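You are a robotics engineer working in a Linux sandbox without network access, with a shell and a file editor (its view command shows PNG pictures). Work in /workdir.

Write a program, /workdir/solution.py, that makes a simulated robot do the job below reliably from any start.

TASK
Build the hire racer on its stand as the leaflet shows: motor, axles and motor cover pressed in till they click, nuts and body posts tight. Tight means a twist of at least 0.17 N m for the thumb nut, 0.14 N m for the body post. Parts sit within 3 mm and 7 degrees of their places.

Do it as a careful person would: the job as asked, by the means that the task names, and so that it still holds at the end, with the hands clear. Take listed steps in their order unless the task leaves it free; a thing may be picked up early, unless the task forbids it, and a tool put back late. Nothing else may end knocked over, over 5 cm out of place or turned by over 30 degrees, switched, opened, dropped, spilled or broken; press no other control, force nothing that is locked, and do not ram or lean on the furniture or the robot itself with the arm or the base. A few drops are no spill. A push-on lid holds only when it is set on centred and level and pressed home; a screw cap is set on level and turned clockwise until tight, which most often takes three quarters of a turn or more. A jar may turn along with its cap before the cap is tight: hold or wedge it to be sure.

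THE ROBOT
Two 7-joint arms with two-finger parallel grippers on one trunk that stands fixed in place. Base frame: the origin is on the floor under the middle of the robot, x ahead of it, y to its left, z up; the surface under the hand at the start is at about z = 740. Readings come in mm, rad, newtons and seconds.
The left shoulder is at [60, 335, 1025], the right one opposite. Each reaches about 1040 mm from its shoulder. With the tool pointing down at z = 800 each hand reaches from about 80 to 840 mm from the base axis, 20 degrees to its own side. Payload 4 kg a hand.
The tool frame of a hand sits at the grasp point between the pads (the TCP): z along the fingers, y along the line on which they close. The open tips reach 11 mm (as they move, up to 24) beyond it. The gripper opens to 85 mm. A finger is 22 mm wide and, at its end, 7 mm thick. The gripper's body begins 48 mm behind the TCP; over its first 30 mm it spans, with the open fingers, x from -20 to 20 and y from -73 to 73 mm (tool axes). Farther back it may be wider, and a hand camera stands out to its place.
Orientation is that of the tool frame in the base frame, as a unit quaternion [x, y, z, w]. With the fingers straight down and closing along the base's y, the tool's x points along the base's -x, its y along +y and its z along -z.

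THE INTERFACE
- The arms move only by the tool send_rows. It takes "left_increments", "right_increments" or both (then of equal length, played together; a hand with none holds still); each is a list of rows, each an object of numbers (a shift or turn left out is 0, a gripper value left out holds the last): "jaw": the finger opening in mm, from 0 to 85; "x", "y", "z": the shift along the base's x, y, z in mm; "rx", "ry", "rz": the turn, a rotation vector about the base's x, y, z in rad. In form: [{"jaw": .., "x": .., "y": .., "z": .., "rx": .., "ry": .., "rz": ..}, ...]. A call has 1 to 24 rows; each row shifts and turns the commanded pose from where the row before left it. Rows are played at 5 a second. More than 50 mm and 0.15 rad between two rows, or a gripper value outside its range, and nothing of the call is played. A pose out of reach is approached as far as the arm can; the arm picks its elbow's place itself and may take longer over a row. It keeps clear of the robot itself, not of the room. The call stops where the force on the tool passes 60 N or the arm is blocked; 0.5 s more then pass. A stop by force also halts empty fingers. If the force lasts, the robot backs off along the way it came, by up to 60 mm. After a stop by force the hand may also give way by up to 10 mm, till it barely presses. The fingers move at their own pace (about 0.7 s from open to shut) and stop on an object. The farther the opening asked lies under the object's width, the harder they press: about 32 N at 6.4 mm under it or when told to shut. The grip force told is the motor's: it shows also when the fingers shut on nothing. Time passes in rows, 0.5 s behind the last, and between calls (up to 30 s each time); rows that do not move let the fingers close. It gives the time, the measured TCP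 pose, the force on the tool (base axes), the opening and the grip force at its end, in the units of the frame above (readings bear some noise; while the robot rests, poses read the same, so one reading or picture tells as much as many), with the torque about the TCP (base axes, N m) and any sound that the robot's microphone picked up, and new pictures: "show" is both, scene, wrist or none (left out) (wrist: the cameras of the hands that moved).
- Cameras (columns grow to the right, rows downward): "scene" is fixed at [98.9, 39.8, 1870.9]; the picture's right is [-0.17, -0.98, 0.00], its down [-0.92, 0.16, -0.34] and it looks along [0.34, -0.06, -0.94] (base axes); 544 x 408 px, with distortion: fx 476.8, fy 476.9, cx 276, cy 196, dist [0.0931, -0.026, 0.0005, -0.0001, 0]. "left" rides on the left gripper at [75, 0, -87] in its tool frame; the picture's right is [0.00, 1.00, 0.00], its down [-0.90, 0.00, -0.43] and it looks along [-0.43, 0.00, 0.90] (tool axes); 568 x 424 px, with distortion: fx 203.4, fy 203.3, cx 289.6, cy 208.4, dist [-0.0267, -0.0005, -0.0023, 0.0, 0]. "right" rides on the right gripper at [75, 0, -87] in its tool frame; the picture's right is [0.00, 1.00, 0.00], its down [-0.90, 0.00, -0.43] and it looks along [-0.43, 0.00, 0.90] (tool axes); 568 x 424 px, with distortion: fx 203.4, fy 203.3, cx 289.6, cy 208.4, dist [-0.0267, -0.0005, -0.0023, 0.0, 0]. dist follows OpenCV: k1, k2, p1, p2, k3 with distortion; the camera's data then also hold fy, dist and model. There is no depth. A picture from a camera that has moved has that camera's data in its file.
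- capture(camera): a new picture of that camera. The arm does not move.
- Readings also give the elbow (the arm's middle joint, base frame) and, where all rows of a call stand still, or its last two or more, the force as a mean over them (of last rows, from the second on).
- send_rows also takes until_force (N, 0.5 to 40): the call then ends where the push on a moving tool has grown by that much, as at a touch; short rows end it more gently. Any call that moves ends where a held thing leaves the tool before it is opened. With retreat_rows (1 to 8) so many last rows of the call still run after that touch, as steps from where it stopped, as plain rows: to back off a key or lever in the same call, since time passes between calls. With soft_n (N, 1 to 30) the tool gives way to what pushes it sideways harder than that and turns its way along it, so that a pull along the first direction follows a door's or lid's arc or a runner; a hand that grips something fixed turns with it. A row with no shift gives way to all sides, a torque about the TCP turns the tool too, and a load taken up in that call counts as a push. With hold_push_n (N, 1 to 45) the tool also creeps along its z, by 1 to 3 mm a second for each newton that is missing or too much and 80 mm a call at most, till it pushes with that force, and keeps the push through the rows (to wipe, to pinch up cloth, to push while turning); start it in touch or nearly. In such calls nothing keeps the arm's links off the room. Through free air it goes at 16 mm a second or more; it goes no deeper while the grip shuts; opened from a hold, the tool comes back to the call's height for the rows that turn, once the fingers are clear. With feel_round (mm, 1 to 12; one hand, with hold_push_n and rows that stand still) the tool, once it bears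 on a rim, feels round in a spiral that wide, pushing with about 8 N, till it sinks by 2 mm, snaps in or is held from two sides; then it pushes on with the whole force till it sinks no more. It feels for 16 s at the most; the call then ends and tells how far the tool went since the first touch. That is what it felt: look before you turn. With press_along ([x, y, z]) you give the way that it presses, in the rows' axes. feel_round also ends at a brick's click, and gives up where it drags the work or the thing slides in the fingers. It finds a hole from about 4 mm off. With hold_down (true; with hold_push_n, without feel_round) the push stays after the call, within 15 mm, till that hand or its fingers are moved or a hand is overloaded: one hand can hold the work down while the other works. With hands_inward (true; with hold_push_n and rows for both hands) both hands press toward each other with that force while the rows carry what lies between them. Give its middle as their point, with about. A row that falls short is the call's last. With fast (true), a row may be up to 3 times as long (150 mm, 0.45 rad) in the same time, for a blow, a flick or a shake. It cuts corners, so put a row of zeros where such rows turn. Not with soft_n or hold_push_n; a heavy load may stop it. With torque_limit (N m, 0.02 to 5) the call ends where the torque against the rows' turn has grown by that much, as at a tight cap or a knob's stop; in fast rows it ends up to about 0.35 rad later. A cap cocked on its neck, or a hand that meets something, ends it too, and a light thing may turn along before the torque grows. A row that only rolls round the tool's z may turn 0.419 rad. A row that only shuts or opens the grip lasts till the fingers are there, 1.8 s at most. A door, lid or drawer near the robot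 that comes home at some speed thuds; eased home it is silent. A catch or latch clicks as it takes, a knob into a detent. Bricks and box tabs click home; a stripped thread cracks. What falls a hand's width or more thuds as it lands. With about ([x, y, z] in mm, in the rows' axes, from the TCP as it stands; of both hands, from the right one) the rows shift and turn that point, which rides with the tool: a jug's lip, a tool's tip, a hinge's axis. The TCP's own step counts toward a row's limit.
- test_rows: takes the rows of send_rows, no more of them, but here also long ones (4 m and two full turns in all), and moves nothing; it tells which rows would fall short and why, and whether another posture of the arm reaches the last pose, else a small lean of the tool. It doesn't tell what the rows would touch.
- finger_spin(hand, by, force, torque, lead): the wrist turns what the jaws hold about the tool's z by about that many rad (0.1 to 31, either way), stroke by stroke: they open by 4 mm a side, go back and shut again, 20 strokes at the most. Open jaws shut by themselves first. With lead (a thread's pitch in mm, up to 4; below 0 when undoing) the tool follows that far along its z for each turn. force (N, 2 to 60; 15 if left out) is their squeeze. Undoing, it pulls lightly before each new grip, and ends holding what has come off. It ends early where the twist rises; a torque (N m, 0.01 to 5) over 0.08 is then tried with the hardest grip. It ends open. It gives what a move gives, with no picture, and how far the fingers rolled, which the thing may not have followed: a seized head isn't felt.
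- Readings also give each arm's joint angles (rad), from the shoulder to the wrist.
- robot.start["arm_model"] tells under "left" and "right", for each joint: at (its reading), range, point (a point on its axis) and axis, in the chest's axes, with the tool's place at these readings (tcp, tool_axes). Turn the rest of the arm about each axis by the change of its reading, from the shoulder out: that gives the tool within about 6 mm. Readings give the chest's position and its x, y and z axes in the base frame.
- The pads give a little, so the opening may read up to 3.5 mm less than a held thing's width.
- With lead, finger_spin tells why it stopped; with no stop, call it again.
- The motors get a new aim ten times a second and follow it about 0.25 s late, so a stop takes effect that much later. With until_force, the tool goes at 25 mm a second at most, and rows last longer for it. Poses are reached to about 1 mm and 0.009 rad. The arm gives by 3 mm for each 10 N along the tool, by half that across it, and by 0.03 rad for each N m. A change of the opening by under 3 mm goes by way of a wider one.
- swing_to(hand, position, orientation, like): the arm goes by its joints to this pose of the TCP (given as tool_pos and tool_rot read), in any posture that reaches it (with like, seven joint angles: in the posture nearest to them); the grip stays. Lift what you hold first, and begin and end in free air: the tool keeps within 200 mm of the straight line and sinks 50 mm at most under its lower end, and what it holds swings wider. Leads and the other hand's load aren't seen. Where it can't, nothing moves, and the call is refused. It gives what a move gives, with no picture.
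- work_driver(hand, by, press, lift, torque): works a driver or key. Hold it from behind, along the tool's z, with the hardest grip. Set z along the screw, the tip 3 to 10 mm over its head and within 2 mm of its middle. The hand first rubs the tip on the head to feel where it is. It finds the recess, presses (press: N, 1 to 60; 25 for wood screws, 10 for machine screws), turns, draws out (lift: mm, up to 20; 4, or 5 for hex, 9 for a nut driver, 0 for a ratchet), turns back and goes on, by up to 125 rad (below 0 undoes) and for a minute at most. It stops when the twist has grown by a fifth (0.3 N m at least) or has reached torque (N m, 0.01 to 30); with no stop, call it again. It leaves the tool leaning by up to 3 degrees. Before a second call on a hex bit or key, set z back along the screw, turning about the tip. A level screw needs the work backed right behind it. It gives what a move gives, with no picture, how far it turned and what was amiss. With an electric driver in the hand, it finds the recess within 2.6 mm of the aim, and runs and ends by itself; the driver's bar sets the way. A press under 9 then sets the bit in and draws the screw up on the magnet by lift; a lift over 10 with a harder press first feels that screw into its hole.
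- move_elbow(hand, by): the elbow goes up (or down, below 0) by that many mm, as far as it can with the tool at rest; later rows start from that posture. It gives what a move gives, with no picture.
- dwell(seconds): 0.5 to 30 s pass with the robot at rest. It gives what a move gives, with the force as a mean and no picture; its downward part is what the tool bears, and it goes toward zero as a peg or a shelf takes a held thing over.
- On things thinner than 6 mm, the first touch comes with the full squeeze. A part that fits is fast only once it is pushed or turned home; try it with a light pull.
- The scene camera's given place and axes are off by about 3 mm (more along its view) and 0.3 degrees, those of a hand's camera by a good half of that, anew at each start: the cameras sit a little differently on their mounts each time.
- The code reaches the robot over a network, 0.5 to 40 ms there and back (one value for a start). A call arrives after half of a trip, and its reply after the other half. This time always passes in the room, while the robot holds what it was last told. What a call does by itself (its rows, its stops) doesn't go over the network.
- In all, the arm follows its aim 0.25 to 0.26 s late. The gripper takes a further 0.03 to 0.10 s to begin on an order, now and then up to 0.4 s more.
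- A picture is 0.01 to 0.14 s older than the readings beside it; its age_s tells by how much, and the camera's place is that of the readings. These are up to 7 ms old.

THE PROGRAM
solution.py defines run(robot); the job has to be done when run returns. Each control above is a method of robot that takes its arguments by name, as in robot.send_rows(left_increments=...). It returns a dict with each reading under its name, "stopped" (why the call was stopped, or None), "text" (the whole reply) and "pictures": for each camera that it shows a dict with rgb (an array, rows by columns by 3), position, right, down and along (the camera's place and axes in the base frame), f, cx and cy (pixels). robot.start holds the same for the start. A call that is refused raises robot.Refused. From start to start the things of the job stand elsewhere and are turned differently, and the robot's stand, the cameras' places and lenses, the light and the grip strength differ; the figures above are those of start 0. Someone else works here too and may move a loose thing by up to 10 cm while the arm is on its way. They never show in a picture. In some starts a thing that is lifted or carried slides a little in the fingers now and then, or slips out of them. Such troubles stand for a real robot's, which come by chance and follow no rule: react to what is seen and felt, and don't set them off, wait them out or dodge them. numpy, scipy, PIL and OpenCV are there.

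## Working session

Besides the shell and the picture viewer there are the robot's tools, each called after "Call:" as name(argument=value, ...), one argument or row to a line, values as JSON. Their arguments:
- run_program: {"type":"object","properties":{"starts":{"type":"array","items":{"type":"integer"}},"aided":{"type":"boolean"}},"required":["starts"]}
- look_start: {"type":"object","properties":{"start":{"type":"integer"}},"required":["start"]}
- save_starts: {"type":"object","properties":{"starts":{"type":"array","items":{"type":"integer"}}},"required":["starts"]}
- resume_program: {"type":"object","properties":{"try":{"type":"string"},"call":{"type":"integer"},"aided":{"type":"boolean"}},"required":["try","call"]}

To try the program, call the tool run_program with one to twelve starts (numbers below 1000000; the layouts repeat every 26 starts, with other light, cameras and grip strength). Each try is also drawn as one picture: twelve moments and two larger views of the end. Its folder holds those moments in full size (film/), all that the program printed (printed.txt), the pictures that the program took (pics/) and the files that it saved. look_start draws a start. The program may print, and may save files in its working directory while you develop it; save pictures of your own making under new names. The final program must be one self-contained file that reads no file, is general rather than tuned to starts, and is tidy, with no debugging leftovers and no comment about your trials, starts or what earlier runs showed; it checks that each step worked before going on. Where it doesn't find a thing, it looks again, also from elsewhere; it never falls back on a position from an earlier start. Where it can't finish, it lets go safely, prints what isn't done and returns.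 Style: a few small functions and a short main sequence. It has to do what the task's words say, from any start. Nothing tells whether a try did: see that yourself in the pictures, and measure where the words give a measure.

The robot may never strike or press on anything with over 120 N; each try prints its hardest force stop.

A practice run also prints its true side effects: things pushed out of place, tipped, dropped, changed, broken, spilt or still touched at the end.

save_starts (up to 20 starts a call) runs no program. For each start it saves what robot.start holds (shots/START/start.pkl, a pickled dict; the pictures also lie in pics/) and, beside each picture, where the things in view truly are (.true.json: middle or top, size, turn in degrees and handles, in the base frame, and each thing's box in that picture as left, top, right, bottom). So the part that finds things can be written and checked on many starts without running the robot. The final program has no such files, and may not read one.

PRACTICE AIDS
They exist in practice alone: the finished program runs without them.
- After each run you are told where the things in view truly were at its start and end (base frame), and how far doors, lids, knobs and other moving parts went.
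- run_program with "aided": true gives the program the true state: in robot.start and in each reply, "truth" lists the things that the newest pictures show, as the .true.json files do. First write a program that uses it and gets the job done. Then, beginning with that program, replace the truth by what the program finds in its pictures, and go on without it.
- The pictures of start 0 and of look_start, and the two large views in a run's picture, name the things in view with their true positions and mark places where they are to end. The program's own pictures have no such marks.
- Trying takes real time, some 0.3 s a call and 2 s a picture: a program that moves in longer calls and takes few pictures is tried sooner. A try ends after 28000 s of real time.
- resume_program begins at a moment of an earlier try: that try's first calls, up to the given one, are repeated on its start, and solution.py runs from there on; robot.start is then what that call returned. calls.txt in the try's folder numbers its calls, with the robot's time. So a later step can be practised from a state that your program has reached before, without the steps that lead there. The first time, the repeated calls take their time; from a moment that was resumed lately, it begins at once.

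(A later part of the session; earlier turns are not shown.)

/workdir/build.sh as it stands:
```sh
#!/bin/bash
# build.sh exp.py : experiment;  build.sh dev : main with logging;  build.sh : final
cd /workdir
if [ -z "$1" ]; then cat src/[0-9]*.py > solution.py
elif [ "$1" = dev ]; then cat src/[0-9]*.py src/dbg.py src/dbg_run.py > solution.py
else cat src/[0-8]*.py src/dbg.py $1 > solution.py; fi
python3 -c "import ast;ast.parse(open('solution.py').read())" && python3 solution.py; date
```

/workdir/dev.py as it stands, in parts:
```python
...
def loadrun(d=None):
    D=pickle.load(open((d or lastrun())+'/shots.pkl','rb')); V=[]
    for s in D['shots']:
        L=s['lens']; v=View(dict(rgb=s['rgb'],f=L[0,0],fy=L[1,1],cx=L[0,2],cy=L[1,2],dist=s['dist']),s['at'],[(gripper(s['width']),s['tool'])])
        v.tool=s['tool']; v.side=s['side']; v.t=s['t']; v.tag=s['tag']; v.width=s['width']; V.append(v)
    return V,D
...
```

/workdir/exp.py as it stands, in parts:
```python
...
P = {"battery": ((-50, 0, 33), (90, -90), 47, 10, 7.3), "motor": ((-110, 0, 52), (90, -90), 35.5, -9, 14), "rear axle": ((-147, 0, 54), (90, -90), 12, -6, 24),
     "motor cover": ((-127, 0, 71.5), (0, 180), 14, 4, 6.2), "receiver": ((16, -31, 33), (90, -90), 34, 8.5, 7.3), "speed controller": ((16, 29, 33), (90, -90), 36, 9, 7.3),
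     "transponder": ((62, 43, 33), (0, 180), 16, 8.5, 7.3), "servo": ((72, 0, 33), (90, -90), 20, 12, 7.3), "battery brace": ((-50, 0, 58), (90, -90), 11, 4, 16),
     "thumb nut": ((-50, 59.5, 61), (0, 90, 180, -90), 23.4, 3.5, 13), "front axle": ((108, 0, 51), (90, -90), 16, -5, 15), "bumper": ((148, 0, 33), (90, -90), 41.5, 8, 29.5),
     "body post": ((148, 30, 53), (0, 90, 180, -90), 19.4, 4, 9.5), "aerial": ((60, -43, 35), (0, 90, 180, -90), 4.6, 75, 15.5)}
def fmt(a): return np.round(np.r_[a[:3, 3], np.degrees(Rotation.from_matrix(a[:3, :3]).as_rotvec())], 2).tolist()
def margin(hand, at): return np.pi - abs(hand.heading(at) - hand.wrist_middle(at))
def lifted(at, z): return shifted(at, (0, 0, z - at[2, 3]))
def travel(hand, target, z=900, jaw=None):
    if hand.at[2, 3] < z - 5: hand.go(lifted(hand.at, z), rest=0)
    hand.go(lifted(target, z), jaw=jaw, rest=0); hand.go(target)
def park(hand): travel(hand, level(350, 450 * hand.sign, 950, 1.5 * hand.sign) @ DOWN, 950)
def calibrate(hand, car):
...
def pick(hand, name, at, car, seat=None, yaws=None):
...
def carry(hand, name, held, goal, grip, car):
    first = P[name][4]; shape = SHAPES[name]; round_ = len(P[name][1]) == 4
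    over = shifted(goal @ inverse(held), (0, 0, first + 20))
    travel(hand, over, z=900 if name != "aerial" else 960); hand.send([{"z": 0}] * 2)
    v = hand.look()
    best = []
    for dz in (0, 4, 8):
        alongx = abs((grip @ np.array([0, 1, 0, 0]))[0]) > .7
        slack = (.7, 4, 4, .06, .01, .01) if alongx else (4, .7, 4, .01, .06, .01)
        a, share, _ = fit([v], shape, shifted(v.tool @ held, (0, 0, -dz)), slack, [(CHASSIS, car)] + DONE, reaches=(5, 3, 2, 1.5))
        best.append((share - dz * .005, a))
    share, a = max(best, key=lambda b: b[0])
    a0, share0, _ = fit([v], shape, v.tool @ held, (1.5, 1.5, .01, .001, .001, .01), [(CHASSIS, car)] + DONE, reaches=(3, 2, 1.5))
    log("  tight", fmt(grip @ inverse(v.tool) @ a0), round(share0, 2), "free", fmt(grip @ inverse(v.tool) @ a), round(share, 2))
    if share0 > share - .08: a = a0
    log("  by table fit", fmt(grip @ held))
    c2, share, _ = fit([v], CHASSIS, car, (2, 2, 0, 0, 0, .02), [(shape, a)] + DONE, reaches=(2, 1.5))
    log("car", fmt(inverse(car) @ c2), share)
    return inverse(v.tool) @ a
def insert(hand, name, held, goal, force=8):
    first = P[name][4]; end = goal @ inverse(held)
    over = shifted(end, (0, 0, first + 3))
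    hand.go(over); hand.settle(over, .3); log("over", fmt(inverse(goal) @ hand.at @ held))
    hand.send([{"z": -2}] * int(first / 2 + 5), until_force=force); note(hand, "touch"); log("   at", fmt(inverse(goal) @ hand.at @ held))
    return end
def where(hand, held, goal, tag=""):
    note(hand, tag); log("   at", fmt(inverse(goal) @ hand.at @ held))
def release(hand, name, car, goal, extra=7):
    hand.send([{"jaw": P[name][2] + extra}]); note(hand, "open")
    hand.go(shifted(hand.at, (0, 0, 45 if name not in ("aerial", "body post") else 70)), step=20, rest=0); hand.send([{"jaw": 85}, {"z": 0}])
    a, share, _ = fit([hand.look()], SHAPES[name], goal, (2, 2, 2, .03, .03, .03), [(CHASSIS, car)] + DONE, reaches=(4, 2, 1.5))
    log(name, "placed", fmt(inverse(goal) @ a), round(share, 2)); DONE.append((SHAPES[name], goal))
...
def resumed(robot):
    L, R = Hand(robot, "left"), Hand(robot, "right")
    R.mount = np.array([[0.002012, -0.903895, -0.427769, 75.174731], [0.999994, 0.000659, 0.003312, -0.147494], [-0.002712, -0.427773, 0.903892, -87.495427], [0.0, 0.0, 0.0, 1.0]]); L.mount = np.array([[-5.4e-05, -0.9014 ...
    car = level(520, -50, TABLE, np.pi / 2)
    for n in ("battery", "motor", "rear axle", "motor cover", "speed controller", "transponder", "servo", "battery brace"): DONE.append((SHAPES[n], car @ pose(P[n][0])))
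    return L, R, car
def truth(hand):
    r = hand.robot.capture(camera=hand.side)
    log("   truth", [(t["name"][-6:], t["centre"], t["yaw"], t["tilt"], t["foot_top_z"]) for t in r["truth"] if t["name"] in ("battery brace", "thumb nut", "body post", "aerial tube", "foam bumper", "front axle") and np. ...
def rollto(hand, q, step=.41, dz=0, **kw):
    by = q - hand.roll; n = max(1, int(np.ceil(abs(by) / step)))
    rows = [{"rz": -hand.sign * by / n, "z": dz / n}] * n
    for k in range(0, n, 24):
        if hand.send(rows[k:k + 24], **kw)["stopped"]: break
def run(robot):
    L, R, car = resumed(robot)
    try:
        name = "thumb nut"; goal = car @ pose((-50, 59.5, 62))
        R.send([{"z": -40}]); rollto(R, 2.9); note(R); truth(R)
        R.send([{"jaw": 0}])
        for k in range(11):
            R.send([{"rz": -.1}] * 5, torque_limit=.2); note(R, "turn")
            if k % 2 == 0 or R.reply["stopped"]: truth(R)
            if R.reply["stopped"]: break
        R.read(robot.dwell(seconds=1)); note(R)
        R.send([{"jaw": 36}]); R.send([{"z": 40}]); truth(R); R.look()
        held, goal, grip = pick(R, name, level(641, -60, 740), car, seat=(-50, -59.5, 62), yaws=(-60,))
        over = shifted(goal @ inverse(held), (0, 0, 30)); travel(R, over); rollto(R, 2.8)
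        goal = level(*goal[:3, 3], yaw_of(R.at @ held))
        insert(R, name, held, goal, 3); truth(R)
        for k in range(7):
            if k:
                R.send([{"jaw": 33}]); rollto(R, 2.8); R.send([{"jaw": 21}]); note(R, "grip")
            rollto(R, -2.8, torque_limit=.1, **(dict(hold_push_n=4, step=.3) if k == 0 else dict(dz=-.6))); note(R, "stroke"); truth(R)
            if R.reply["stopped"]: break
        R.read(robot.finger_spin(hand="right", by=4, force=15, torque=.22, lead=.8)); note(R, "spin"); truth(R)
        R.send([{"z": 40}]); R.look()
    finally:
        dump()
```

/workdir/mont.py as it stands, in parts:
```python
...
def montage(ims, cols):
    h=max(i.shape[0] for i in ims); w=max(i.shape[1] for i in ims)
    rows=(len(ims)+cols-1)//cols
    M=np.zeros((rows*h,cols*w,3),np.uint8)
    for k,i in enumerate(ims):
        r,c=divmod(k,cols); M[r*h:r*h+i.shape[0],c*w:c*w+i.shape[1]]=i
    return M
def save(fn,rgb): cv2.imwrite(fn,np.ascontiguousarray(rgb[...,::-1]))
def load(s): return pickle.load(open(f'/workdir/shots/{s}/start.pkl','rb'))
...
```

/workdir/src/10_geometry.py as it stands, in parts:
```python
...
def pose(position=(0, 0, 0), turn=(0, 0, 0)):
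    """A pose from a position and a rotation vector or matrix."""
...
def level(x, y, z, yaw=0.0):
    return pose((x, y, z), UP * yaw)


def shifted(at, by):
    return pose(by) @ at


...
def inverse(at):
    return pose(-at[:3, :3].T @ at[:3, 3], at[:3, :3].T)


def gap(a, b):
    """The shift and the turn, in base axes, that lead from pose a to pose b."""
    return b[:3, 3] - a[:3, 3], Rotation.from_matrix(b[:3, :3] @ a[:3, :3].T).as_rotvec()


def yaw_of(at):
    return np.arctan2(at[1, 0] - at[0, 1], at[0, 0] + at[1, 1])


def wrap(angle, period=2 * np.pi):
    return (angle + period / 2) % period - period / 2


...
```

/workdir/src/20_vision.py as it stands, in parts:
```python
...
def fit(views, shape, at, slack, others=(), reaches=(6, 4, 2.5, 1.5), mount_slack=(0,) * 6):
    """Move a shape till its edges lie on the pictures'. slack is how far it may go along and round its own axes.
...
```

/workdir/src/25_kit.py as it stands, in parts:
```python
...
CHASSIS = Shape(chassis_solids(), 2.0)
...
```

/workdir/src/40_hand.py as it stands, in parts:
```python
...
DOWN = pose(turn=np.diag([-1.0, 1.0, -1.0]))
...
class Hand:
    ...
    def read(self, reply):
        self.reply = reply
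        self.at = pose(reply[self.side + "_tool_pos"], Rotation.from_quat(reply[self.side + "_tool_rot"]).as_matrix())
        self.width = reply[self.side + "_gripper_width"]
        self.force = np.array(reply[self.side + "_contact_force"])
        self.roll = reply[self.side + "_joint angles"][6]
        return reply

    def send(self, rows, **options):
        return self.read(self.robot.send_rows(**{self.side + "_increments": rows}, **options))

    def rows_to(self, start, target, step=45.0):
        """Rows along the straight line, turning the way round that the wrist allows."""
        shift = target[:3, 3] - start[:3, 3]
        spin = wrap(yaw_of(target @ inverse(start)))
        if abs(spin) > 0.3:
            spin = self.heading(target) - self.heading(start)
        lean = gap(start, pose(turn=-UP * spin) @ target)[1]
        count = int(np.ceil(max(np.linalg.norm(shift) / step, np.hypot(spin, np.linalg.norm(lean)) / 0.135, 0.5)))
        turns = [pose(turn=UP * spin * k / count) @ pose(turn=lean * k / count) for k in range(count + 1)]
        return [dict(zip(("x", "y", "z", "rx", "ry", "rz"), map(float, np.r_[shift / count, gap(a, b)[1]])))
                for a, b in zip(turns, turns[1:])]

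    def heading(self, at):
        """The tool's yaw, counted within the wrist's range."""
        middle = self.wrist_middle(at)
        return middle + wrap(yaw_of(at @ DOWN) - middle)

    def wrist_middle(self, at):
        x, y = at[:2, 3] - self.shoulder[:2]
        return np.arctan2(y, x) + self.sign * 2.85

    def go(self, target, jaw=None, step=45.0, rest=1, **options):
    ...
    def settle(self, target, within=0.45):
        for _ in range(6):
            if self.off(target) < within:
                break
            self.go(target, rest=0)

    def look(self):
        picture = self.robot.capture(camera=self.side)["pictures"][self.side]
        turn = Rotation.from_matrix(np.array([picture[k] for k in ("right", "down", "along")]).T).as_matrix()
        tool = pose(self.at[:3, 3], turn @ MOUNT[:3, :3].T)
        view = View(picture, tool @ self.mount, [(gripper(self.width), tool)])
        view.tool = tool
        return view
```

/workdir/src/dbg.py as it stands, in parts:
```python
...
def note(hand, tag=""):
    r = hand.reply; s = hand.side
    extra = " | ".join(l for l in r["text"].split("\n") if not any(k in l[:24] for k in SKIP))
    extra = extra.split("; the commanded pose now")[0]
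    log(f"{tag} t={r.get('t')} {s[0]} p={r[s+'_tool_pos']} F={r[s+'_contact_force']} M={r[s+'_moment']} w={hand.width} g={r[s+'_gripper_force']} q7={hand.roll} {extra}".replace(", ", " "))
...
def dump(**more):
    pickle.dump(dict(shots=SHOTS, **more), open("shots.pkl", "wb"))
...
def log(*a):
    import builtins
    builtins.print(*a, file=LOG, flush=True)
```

```bash
cd /workdir
python3 - <<'E'
s=open('/workdir/src/40_hand.py').read()
a=s.index('        if abs(spin) > 0.3:'); b=s.index('        lean = gap(')
s=s[:a]+'''        if abs(spin) > 0.3:
            now = self.roll + wrap(self.wrist(start) - self.roll)
            spin = self.bearing(target) - self.bearing(start) - self.sign * (self.wrist(target) - now)
'''+s[b:]
a=s.index('    def heading('); b=s.index('    def go(')
s=s[:a]+'''    def bearing(self, at):
        x, y = at[:2, 3] - self.shoulder[:2]
        return np.arctan2(y, x)

    def wrist(self, at):
        """The last joint's angle at this pose, were the elbow straight up."""
        return wrap(np.pi - self.sign * (yaw_of(at @ DOWN) - self.bearing(at)))

    def upright(self, position, wrist=0.0):
        """The pose with the fingers down and the wrist at this angle."""
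        return level(*position, self.bearing(pose(position)) + self.sign * (np.pi - wrist)) @ DOWN

    def swing(self, target):
        """Go by the joints, to the posture with the elbow up."""
        like = [self.sign * self.bearing(target), 0.4, 0, 1.4, 0, 1.4, self.wrist(target)]
        self.read(self.robot.swing_to(hand=self.side, position=target[:3, 3].tolist(), like=list(map(float, like)),
                                      orientation=Rotation.from_matrix(target[:3, :3]).as_quat().tolist()))

    def turn(self, angle, step=0.41, sink=0.0, **options):
        """Roll clockwise as seen from above."""
        count = int(np.ceil(abs(angle) / step))
        return self.send([{"rz": float(-angle / count), "z": float(-sink / count)}] * count, **options)

'''+s[b:]
open('/workdir/src/40_hand.py','w').write(s)
s=open('/workdir/explib.py').read()
s=s.replace("np.pi - abs(hand.heading(at) - hand.wrist_middle(at))","np.pi - abs(hand.wrist(at))")
s=s.replace("    if share0 > share - .08: a = a0\n","    a = a0\n")
s=s.replace("def park(hand): travel(hand, level(350, 450 * hand.sign, 950, 1.5 * hand.sign) @ DOWN, 950)","def park(hand): travel(hand, hand.upright((400, 450 * hand.sign, 980)), 980); joints(hand)\ndef joints(h): log('   q', h.reply[h.side + '_joint angles'], h.reply[h.side + '_elbow'], round(h.wrist(h.at), 2))")
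s=s.replace("    c2, share, _ = fit([v], CHASSIS","    global CAR\n    c2, share, _ = fit([v], CHASSIS").replace('''    log("car", fmt(inverse(car) @ c2), share)''','''    log("car", fmt(inverse(car) @ c2), share); CAR = c2''')
s=s.replace('(-50, 59.5, 61)','(-50, 59.5, 62)')
open('/workdir/explib.py','w').write(s)
E
cat > exp1.py <<'E'
def start_thread(R, name, at, car, seat):
    held, goal, grip = pick(R, name, at, car, seat=seat)
    goal = level(*goal[:3, 3], yaw_of(R.upright(goal[:3, 3], 3.0) @ held))
    held = carry(R, name, held, goal, grip, car); goal = CAR @ inverse(car) @ goal
    insert(R, name, held, goal, 3)
    R.turn(2, .14, hold_push_n=4); where(R, held, goal, "start"); joints(R)
    R.turn(4.28, .3, hold_push_n=4, torque_limit=.1); where(R, held, goal, "start2"); joints(R); truth(R)
    return held, goal
def strokes(R, name, n, back=6.28):
    w = P[name][2]
    for k in range(n):
        R.send([{"jaw": w + 9}]); R.turn(-back); R.send([{"jaw": w - 2}]); g = R.reply["right_gripper_force"]; a = R.roll + wrap(R.wrist(R.at) - R.roll)
        R.turn(6.28, sink=.8, torque_limit=.08); back = a - (R.roll + wrap(R.wrist(R.at) - R.roll)); note(R, f"stroke {g} {back:.2f}"); truth(R)
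        if R.reply["stopped"]: break
def tighten(R, t):
    R.read(R.robot.finger_spin(hand="right", by=4, force=15, torque=t, lead=.8)); note(R, "spin"); truth(R); joints(R)
def run(robot):
    L, R, car = resumed(robot)
    try:
        for h in (L, R):
            joints(h); h.swing(h.upright((400, 450 * h.sign, 980))); joints(h)
        name = "thumb nut"
        held1, goal1 = start_thread(R, name, level(363, -264, 740), car, (-50, 59.5, 62))
        strokes(R, name, 3); z1 = R.at[2, 3]; R.send([{"jaw": 36}]); R.send([{"z": 40}]); R.look()
        start_thread(R, name, level(641, -60, 740), car, (-50, -59.5, 62))
        strokes(R, name, 8); tighten(R, .22); R.send([{"z": 40}]); R.look()
        t = R.upright((*goal1[:2, 3], z1), 3.0); travel(R, t); R.settle(t, .8)
        strokes(R, name, 4, .01); tighten(R, .22); R.send([{"z": 40}]); R.look()
        for name, hand, at in (("front axle", R, level(396, -85, 765.6, np.radians(-5))), ("bumper", L, level(765, 287, 740, np.radians(22)) @ pose((-2.75, 0, 0)))):
            if hand is L: park(R)
            held, goal, grip = pick(hand, name, at, car)
            if hand is L: hand.go(shifted(lifted(hand.at, 850), (-200, 0, 0)))
            held = carry(hand, name, held, goal, grip, car); goal = CAR @ inverse(car) @ goal
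            insert(hand, name, held, goal, 4); truth(hand)
            if (inverse(goal) @ hand.at @ held)[2, 3] > 2.5:
                hand.send([{"z": 0}] * 3, hold_push_n=12, feel_round=3); where(hand, held, goal, "feel")
            hand.send([{"z": 0}] * 8, hold_push_n=12); where(hand, held, goal, "push"); truth(hand)
            release(hand, name, car, goal)
        park(L)
        name = "body post"
        for at, seat in ((level(419, -532, 740), (148, 30, 53)), (level(645, -191, 740), (148, -30, 53))):
            start_thread(R, name, at, car, seat)
            strokes(R, name, 9); tighten(R, .19); R.send([{"z": 35}] * 2); R.look()
        name = "aerial"
        held, goal, grip = pick(R, name, level(617, -264, 748), car)
        held = carry(R, name, held, goal, grip, car); goal = CAR @ inverse(car) @ goal
        insert(R, name, held, goal, 3); truth(R)
        R.send([{"z": 0}] * 8, hold_push_n=5); where(R, held, goal, "push"); truth(R)
        release(R, name, car, goal); park(R)
    finally:
        dump()
E
python3 - <<'E'
s=open('/workdir/exp0.py').read()
a=s.index('    log("   truth"'); b=s.index('def rollto')
s=s[:a]+'''    log("   T", *[f"{t['name'][-5:]} {t['centre']} y{t['yaw']} t{t['tilt']}" for t in r["truth"] if t["name"] in ("battery brace", "thumb nut", "body post", "aerial tube", "foam bumper", "front axle") and np.hypot(*(t["centre"][:2] - hand.at[:2, 3])) < 63])\n'''
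open('/workdir/exp0.py','w').write(s)
E
cat explib.py exp0.py exp1.py > exp.py; ./build.sh exp.py
```

```text
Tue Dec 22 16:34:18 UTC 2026
```

Call:
resume_program(
  try="runs/010_start0",
  call=302,
  aided=true,
)

```text
start 0: the program ran to its end; ended at 955 s after 335 calls; force stops 0; side effects: none; picture: runs/014_start0/film.png
truly, at the start (base frame, mm): short battery middle [374.0, 379.0, 752.0], turned -146.0 degrees; steering servo middle [465.0, 302.0, 756.0], turned -95.0 degrees; speed controller middle [594.0, 160.0, 750.0], turned -120.0 degrees; radio receiver middle [493.0, 382.0, 748.0], turned 56.0 degrees; lap transponder middle [552.0, 327.0, 747.0], turned -158.0 degrees; battery brace middle [458.0, 121.0, 747.0], turned 93.0 degrees; foam bumper middle [765.0, 287.0, 750.0], turned 112.0 degrees; aerial tube middle [617.0, -264.0, 803.0], turned -95.0 degrees; electric motor middle [441.0, -309.0, 758.0], turned -68.0 degrees; rear axle middle [442.0, -436.0, 768.0], turned -70.0 degrees; front axle middle [396.0, -85.0, 766.0], turned -5.0 degrees; motor cover middle [776.0, -408.0, 748.0], turned -103.0 degrees; thumb nut middle [641.0, -60.0, 747.0], turned 57.0 degrees; thumb nut middle [363.0, -264.0, 747.0], turned -59.0 degrees; body post middle [419.0, -532.0, 771.0], turned -1.0 degrees; body post middle [645.0, -191.0, 771.0], turned 74.0 degrees
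truly, at the end (base frame, mm): short battery middle [520.0, -99.0, 785.0], turned 90.0 degrees; steering servo middle [520.0, 22.0, 789.0], turned -90.0 degrees; speed controller middle [491.0, -34.0, 783.0], turned 90.0 degrees; radio receiver middle [568.0, 414.0, 748.0], turned 59.0 degrees; lap transponder middle [477.0, 12.0, 780.0], turned 90.0 degrees; battery brace middle [520.0, -100.0, 805.0], turned 0.0 degrees; foam bumper middle [520.0, 101.0, 783.0], turned 180.0 degrees; aerial tube middle [564.0, 12.0, 828.0], turned -5.0 degrees; electric motor middle [529.0, -160.0, 792.0], turned -91.0 degrees; rear axle middle [520.0, -197.0, 794.0], turned -90.0 degrees; front axle middle [520.0, 58.0, 792.0], turned 90.0 degrees; motor cover middle [520.0, -177.0, 820.0], turned 90.0 degrees; thumb nut middle [579.0, -100.0, 809.0], turned 9.0 degrees; thumb nut middle [460.0, -100.0, 809.0], turned 108.0 degrees; body post middle [490.0, 98.0, 824.0], turned -157.0 degrees; body post middle [550.0, 98.0, 824.0], turned -114.0 degrees
```

```bash
cd /workdir; d=$(ls -d runs/* | tail -1); echo $d; cat $d/log.txt | sed 's/, / /g; s/\.0\([] ]\)/\1/g; s/; the commanded.*//; s/the force on the tool changed by as much as was asked/F/' | grep -v '^open\|by table\|^shut'; tail -1 $d/calls.txt
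```

```text
runs/014_start0
   q [-0.852 0.168 -0.527 2.042 0.11 0.953 1.911] [97.5 382.6 1439.7] 2.02
   q [-0.127 0.197 0.257 1.869 -0.056 1.084 0.082] [145.1 346.7 1439.4] 0.0
   q [-0.621 0.15 -0.262 2.044 0.052 0.953 1.981] [108.5 -370.1 1440] 2.02
   q [-0.133 0.199 0.253 1.866 -0.059 1.087 0.086] [142 -347.7 1441.1] 0.0
thumb nut seen [0.26 0.31 0 0 0 0] 0.8024691358024691
  tight [-1.29 -0.21 0.07 0.12 0.12 -0.23] 0.69 free [-3.24 -0.21 -0.85 0.4 6.14 -0.23] 0.84
car [-0.33 0.6 0 0 0 0.02] 0.6461693548387096
over [-0.3 0.63 16.2 0.34 0.08 -0.05]
touch t=407.6 r p=[459 -100.7 833.7] F=[1.1 -1.1 -0.7] M=[0.05 0.01 0.01] w=24.1 g=31.8 q7=2.457 stopped in row 8 (right hand): F
   at [-0.28 -0.13 4.1 0.34 0.08 -0.05]
start t=411.2 r p=[459.9 -99.6 833.3] F=[1.1 1.8 5.3] M=[0.06 0.07 0] w=24.1 g=32 q7=0.843 
   at [0.05 0.49 3.7 0.04 -0.15 -114.74]
   q [0.368 0.63 -0.227 1.751 0.187 0.78 0.843] [291.9 -244.2 1363.2] 1.0
start2 t=418.2 r p=[459 -100.7 832.7] F=[-1.1 0.4 3.7] M=[0.04 0.04 0.03] w=24.1 g=31.9 q7=-2.621 
   at [-0.35 -0.18 3.1 0.25 0.21 0.17]
   q [1.086 0.763 0.906 1.787 -0.724 0.96 -2.621] [204.4 -71.7 1325.9] 3.0
   T brace [520 -101 805] y0 t0 b nut [460 -100 813] y144 t0
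stroke 8 6.28 t=431.1 r p=[459 -100.6 829.7] F=[1.1 0.8 0.3] M=[0.09 -0.04 0.01] w=23.1 g=6.4 q7=-2.323 
   T brace [520 -101 805] y0 t0 b nut [460 -100 812] y157 t0
stroke 6.2 6.29 t=444.4 r p=[458 -100.2 828.4] F=[-2.9 -0.5 0.3] M=[0.01 0.04 -0.02] w=23.1 g=6.7 q7=-2.409 
   T brace [520 -100 805] y0 t0 b nut [460 -100 811] y159 t0
stroke 12.8 6.28 t=457.3 r p=[458.6 -100 827.1] F=[1 1.5 -0.1] M=[0.09 0 -0.04] w=23.6 g=6.2 q7=-2.325 
   T brace [520 -101 805] y0 t0 b nut [460 -100 810] y160 t0
thumb nut seen [0.08 -0.12 0 0 0 0] 0.725
  tight [0.33 -0.21 0.16 -0 0.34 0.01] 0.68 free [-5.53 -0.13 -5.95 -0.04 5.77 0.05] 0.89
car [-0.46 0.58 0 0 0 -0.44] 0.6781708369283865
over [-0.26 0.62 16.7 -0.13 0.25 -0.04]
touch t=489.6 r p=[578.6 -101.1 833.9] F=[-1 -0.4 0.3] M=[-0.01 -0.03 -0.02] w=23.9 g=31.8 q7=2.896 stopped in row 9 (right hand): F
   at [0.37 -0.07 4.4 -0.13 0.25 -0.04]
start t=493.2 r p=[578.8 -100.8 833.6] F=[-2.1 0 3.2] M=[-0.03 0.04 -0.02] w=23.9 g=31.1 q7=1.182 
   at [-0.7 -0.3 4.1 0.07 0.26 -114.38]
   q [0.562 0.813 0.276 1.356 -0.241 1.002 1.182] [322.8 -172.8 1314.1] 1.0
start2 t=500.1 r p=[578.5 -100.9 833] F=[-0.5 0 3.8] M=[-0.02 0.05 0.03] w=23.9 g=31.6 q7=-2.642 
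   at [0.41 -0.29 3.5 -0.13 0.25 0.2]
   q [0.937 1.044 1.121 1.37 -0.941 1.302 -2.642] [283.8 -40.5 1230.2] 3.0
   T brace [520 -101 805] y0 t0 b nut [579 -101 813] y-108 t0
stroke 8 6.29 t=513.7 r p=[578.9 -100.7 829.4] F=[-1.5 -1 0.3] M=[0.06 0 -0.02] w=24.4 g=8.5 q7=-2.529 
   T brace [520 -101 805] y0 t0 b nut [579 -101 812] y-107 t0
stroke 6.7 6.29 t=527 r p=[578.2 -100.8 827.9] F=[-0.5 0.1 -0.1] M=[0.05 0 -0.03] w=23.8 g=6.6 q7=-2.566 
   T brace [520 -100 805] y0 t0 b nut [579 -101 811] y-104 t0
stroke 6.1 6.28 t=540.5 r p=[578.7 -100.7 826.4] F=[-0.5 -0.7 0.3] M=[0.04 0.01 -0.03] w=23.8 g=8.6 q7=-2.503 
   T brace [520 -100 805] y0 t0 b nut [579 -101 810] y-98 t0
stroke 6.5 6.29 t=556.5 r p=[578.5 -100.8 825.9] F=[-1.1 -1.5 4.7] M=[-0.02 0.05 0.03] w=23.3 g=7.2 q7=-2.545 
   T brace [518 -99 805] y-1 t0 b nut [579 -101 809] y-87 t0
stroke 6.4 0.62 t=566.8 r p=[577.9 -100.7 825.7] F=[0 0.4 2.7] M=[-0.04 0.03 -0.05] w=23.3 g=7 q7=2.03 stopped in row 2 (right hand): the torque grew by the amount asked
   T brace [520 -101 805] y0 t2 b nut [579 -101 809] y-123 t0
spin t=578.6 r p=[578.9 -101.6 825.8] F=[0 0.2 0.2] M=[0.02 -0.01 -0.02] w=35.2 g=0 q7=-1.349 fingers rolled: 3.997 | strokes: 2
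   T brace [518 -99 805] y-1 t0 b nut [579 -101 809] y8 t0
   q [0.595 0.836 0.351 1.354 -0.318 1.011 -1.349] [324.3 -158.1 1306.7] -1.59
stroke 4.9 6.28 t=600.6 r p=[460.4 -99 826] F=[0.2 -2.1 3.5] M=[0.04 0.02 0.03] w=23.2 g=5.3 q7=-2.435 
   T brace [519 -100 805] y0 t0 b nut [460 -99 809] y160 t0
stroke 6.6 0.66 t=609.6 r p=[459.4 -99.2 824.1] F=[-1.9 -0.3 1.6] M=[-0.07 0.01 0.04] w=22.9 g=7.5 q7=1.745 stopped in row 3 (right hand): the torque grew by the amount asked
   T brace [519 -100 805] y0 t0 b nut [460 -99 809] y124 t0
spin t=620.3 r p=[459.8 -99.4 825.5] F=[1.1 -0.3 -0.5] M=[-0.01 -0.01 -0.03] w=35.3 g=0 q7=1.55 fingers rolled: 0.035 | strokes: 2 | stopped: the twist at the wrist rose to the torque asked for
   T brace [519 -100 805] y0 t0 b nut [460 -99 809] y108 t0
   q [0.054 0.764 -0.745 1.756 0.66 0.876 1.55] [350.7 -322.2 1330.2] 2.11
front axle seen [0.45 -0.11 -0 0 -0.11 -0.38] 0.7037643207855974
  tight [-0.37 -0.54 -0.45 -0.02 -0.17 0.15] 0.76 free [-0.32 -0.65 -0.09 -0.12 -0.99 0.14] 0.73
car [0.25 0.24 0 0 0 -0.51] 0.6130820399113082
over [0.21 -0.23 18.2 -0.37 0.06 0.09]
touch t=652.7 r p=[520.2 58 812.1] F=[-0.4 1 -1.9] M=[-0.02 -0.01 0.01] w=16.4 g=31.7 q7=-0.782 heard: snap | stopped in row 11 (right hand): F
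   at [-0.73 -0.14 1.21 -0.37 0.18 0.09]
   T  axle [521 58 792] y89 t4
push t=654.9 r p=[520.2 58.1 811.8] F=[-3.5 -2.7 11.5] M=[-0.18 0.21 0.05] w=16.2 g=32 q7=-0.78 
   at [-0.63 -0.1 0.9 -0.25 0.18 0.09]
   T  axle [521 58 792] y89 t1
front axle placed [-0.39 -0.51 2.23 -0.62 0.86 -0] 0.78
   q [-0.215 0.199 0.148 1.864 -0.03 1.084 0.049] [138.3 -355.3 1437.9] -0.0
bumper seen [0.49 -0.38 0 0 0 0.18] 0.6194331983805668
  tight [-0.22 1.2 -0.17 0.02 -0.08 0.17] 0.72 free [-0.34 0.83 -0.34 -0.91 0.53 0.2] 0.75
car [0 0.27 0 0 0 -0.41] 0.5813953488372093
over [-0.66 -0.11 33.09 -0.21 -0.08 0.13]
touch t=692.8 l p=[522.2 100 803.7] F=[-0.4 0.3 -0.7] M=[0.03 -0.02 -0.01] w=42 g=31.6 q7=-0.344 stopped in row 19 (left hand): F
   at [-0.96 -0.07 0.1 0.25 -0.08 0.12]
   T umper [521 100 783] y180 t0  axle [521 58 792] y89 t0
push t=695 l p=[522.4 100 803.6] F=[-2.7 2 13.2] M=[-0.01 0.18 -0.02] w=42 g=31.9 q7=-0.34 
   at [-1.08 -0.33 0.01 0.13 0.15 0.12]
   T umper [521 100 783] y180 t0  axle [521 58 792] y89 t0
bumper placed [-0.46 -0.14 -0.36 -1.47 0.57 0.14] 0.88
   q [-0.019 0.201 0.387 1.873 -0.084 1.082 0.11] [145.6 338.2 1437.6] -0.0
body post seen [-0.41 0.04 0 0 0 0] 0.7964601769911505
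  tight [0.81 -0.07 -0.35 0.11 0.02 0] 0.41 free [-0.4 -0.07 -0.26 0.13 2.12 0.02] 0.52
car [-0.08 0.18 0 0 0 -0.25] 0.49687108886107634
over [0.24 0.17 13.2 -0.36 0.05 0]
touch t=732.3 r p=[491.1 97.6 825.6] F=[-0.1 0.2 0.1] M=[-0.02 0 -0.05] w=19.7 g=31.4 q7=2.597 stopped in row 7 (right hand): F
   at [0.57 0.49 3.9 -0.25 0.02 0]
start t=735.8 r p=[491 97.7 825.3] F=[-1.7 0 3.4] M=[-0.05 0.01 0.03] w=19.7 g=31 q7=0.817 
   at [-0.82 -0.04 3.6 -0.21 0.29 -114.74]
   q [0.632 0.93 -0.321 1.162 0.293 1.087 0.817] [333.2 -136.6 1277.3] 0.99
start2 t=742.8 r p=[491.2 97.7 824.6] F=[-2.9 -1.3 3.9] M=[-0.14 -0.19 -0.03] w=19.7 g=31.4 q7=-2.906 
   at [0.38 0.49 2.9 -0.21 0.13 0]
   q [1.082 0.97 0.667 1.185 -0.595 1.171 -2.906] [229.6 -22.7 1258.3] 3.0
   T umper [521 101 783] y180 t0  axle [521 58 792] y89 t0  post [491 98 827] y-144 t0
stroke 5.3 6.27 t=756.6 r p=[490.3 97.4 820.9] F=[-1.3 -1.7 1.7] M=[-0.04 0.01 0] w=19.7 g=5.1 q7=-2.627 
   T umper [521 101 783] y180 t0  axle [521 58 792] y90 t0  post [491 98 826] y-141 t0
stroke 6.1 6.28 t=770.9 r p=[490.7 97.8 819.5] F=[-1 0.1 3.1] M=[0.01 -0.04 -0.03] w=19.4 g=6.8 q7=-2.609 
   T umper [521 101 783] y180 t0  axle [521 58 792] y90 t0  post [491 98 825] y-139 t0
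stroke 6.5 6.28 t=784.6 r p=[491.1 97.3 817.9] F=[-0.7 0.3 2.1] M=[-0.02 0.01 -0.07] w=19.6 g=6.6 q7=-2.613 
   T umper [521 100 783] y180 t0  axle [521 58 792] y90 t0  post [491 98 824] y-138 t0
stroke 5.6 0.72 t=794.4 r p=[490.1 97.8 817.2] F=[-0.8 -0.4 1.3] M=[-0.1 0 0.02] w=19.4 g=8.1 q7=1.845 stopped in row 3 (right hand): the torque grew by the amount asked
   T umper [520 101 783] y180 t0  axle [520 58 792] y90 t0  post [490 98 824] y-147 t0
spin t=805.5 r p=[490 97.8 817.3] F=[0.6 -1 0.2] M=[-0.04 0.01 0.02] w=29.3 g=0.1 q7=1.71 fingers rolled: 0.035 | strokes: 2 | stopped: the twist at the wrist rose to the torque asked for
   T umper [520 101 783] y180 t0  axle [520 58 792] y90 t0  post [490 98 824] y-157 t0
   q [0.454 1.044 -0.756 1.155 0.693 1.187 1.71] [388.5 -178.1 1240.9] 2.12
body post seen [0.22 -0.45 0 0 0 0] 0.6779661016949152
  tight [0.32 -0.15 -0.36 -0.23 0.25 0.11] 0.46 free [-0.65 -0.38 0.15 -0.5 2.65 0.11] 0.58
car [0.05 0.18 0 0 0 -0.07] 0.5090311986863711
over [-0.12 -0.21 12.2 0.03 -0.07 0.07]
touch t=837.4 r p=[550.7 98.3 831.4] F=[1 -1.2 0.3] M=[-0.03 0.06 0] w=19.1 g=31.6 q7=2.653 stopped in row 4 (right hand): F
   at [-0.26 0.12 9.7 0.03 -0.07 0.07]
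start t=840.9 r p=[550.9 98.4 825.2] F=[-0.5 -1.6 2.9] M=[-0.03 0 0.01] w=19.1 g=31.5 q7=0.799 
   at [-1 -0.23 3.5 0.33 -0.25 -115.01]
   q [0.546 1.07 -0.461 0.892 0.414 1.262 0.799] [379.7 -142.7 1230.9] 0.99
start2 t=847.9 r p=[550.6 97.9 824.3] F=[-2.2 -3.2 4] M=[-0.02 0.01 0.03] w=19.1 g=31.7 q7=-3.07 
   at [0.03 0.53 2.6 0.28 -0.03 0.07]
   q [0.897 1.044 0.471 0.923 -0.415 1.258 -3.07] [291.1 -52.5 1233.3] 3.0
   T umper [521 101 783] y180 t0  axle [520 58 792] y90 t0  post [491 98 824] y-157 t0  post [551 98 827] y-73 t0
stroke 5.4 6.29 t=862.7 r p=[549.8 98.2 821] F=[-3.2 -3 1.7] M=[-0.05 0.05 -0.03] w=19.3 g=4.4 q7=-2.773 
   T umper [520 101 783] y180 t0  axle [520 58 792] y90 t0  post [490 98 824] y-157 t0  post [550 98 826] y-73 t0
stroke 6 6.28 t=876.8 r p=[550.6 98.4 819.1] F=[-0.3 -0.2 0] M=[0.1 0.02 0.02] w=19.3 g=6.5 q7=-2.777 
   T umper [520 101 783] y180 t0  axle [520 58 792] y90 t0  post [490 98 824] y-157 t0  post [550 98 825] y-72 t0
stroke 8.8 6.28 t=891.9 r p=[550.4 98.3 817.9] F=[0.3 -0.3 -0.4] M=[0.02 0.08 -0.01] w=19 g=9.7 q7=-2.745 
   T umper [520 101 783] y180 t0  axle [520 58 792] y90 t0  post [490 98 824] y-157 t0  post [550 98 824] y-72 t0
stroke 9.1 0.45 t=902 r p=[549.9 98.3 817.3] F=[-1 -0.4 0.9] M=[0 -0.02 -0.08] w=19.4 g=8.8 q7=2.234 stopped in row 3 (right hand): the torque grew by the amount asked
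   T umper [520 101 783] y180 t0  axle [520 58 792] y90 t0  post [490 98 824] y-157 t0  post [550 98 824] y-100 t0
spin t=912.8 r p=[549.9 98.3 817.2] F=[0.8 0.4 -0.1] M=[-0.01 0 0.01] w=29.4 g=0 q7=2.025 fingers rolled: 0.035 | strokes: 2 | stopped: the twist at the wrist rose to the torque asked for
   T umper [520 101 783] y180 t0  axle [520 58 792] y90 t0  post [490 98 824] y-157 t0  post [550 98 824] y-114 t0
   q [0.469 1.129 -0.712 0.899 0.654 1.302 2.025] [401.4 -161.7 1206.7] 2.33
aerial seen [0 0 0 0 0 0] 0.0
  tight [0.28 0.04 0.81 -0.11 -0.01 -0.23] 0.93 free [3.3 0.22 8.22 0.27 2.33 -0.23] 0.95
car [0.37 0.03 0 0 0 -0.06] 0.5185873605947955
over [-0.54 -0.53 18.7 -0.11 -0 -0.33]
touch t=943.7 r p=[564 10.2 871.3] F=[-0.1 -0.2 0.7] M=[0.05 0.1 0.01] w=6 g=29.8 q7=0.777 stopped in row 12 (right hand): F
   at [0.3 -0.79 -2.3 -0.03 -0.09 -0.17]
   T  tube [564 10 828] y-5 t0
push t=945.9 r p=[564.2 10.4 871.2] F=[-1.9 -0.2 4.6] M=[0 0.18 0.01] w=6 g=30.3 q7=0.777 
   at [0.36 -0.85 -2.4 0.05 -0 -0.17]
   T  tube [564 10 828] y-5 t0
aerial placed [0.11 -0.52 -0.27 0.37 -0.21 0.01] 0.43
   q [-0.271 0.195 0.08 1.868 -0.012 1.077 0.035] [136.7 -359.1 1436.1] 0.0
637 955.3 s send_rows
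```

```bash
cd /workdir
cat > t.py <<'E'
from dev import *
L=[]
for s in (1,10):
    V,D=loadrun(f'runs/009_start{s}')
    L+=[V[i].rgb.astype(np.uint8)[:340] for i in (0,5,7)]
save('v/a.png',montage(L,3)[::1])
E
python3 t.py; python3 - <<'E'
import json,glob
seen=set()
for f in glob.glob('/workdir/shots/*/pics/*true.json'):
    for t in json.load(open(f))['things']:
        if t['name'] not in seen: seen.add(t['name']); print(t['name'],t['size'],end='; ')
E
```

```text
short battery [47.0, 96.0, 25.0]; steering servo [20.0, 40.0, 32.0]; speed controller [36.0, 32.0, 20.0]; radio receiver [34.0, 24.0, 16.0]; lap transponder [21.0, 16.0, 15.0]; battery brace [136.0, 18.0, 14.0]; foam bumper [128.0, 42.0, 20.0]; aerial tube [7.0, 7.0, 110.0]; electric motor [36.0, 71.0, 36.0]; rear axle [56.0, 200.0, 56.0]; front axle [52.0, 196.0, 52.0]; motor cover [62.0, 71.0, 16.0]; thumb nut [24.0, 24.0, 14.0]; body post [20.0, 20.0, 62.0]; 
```

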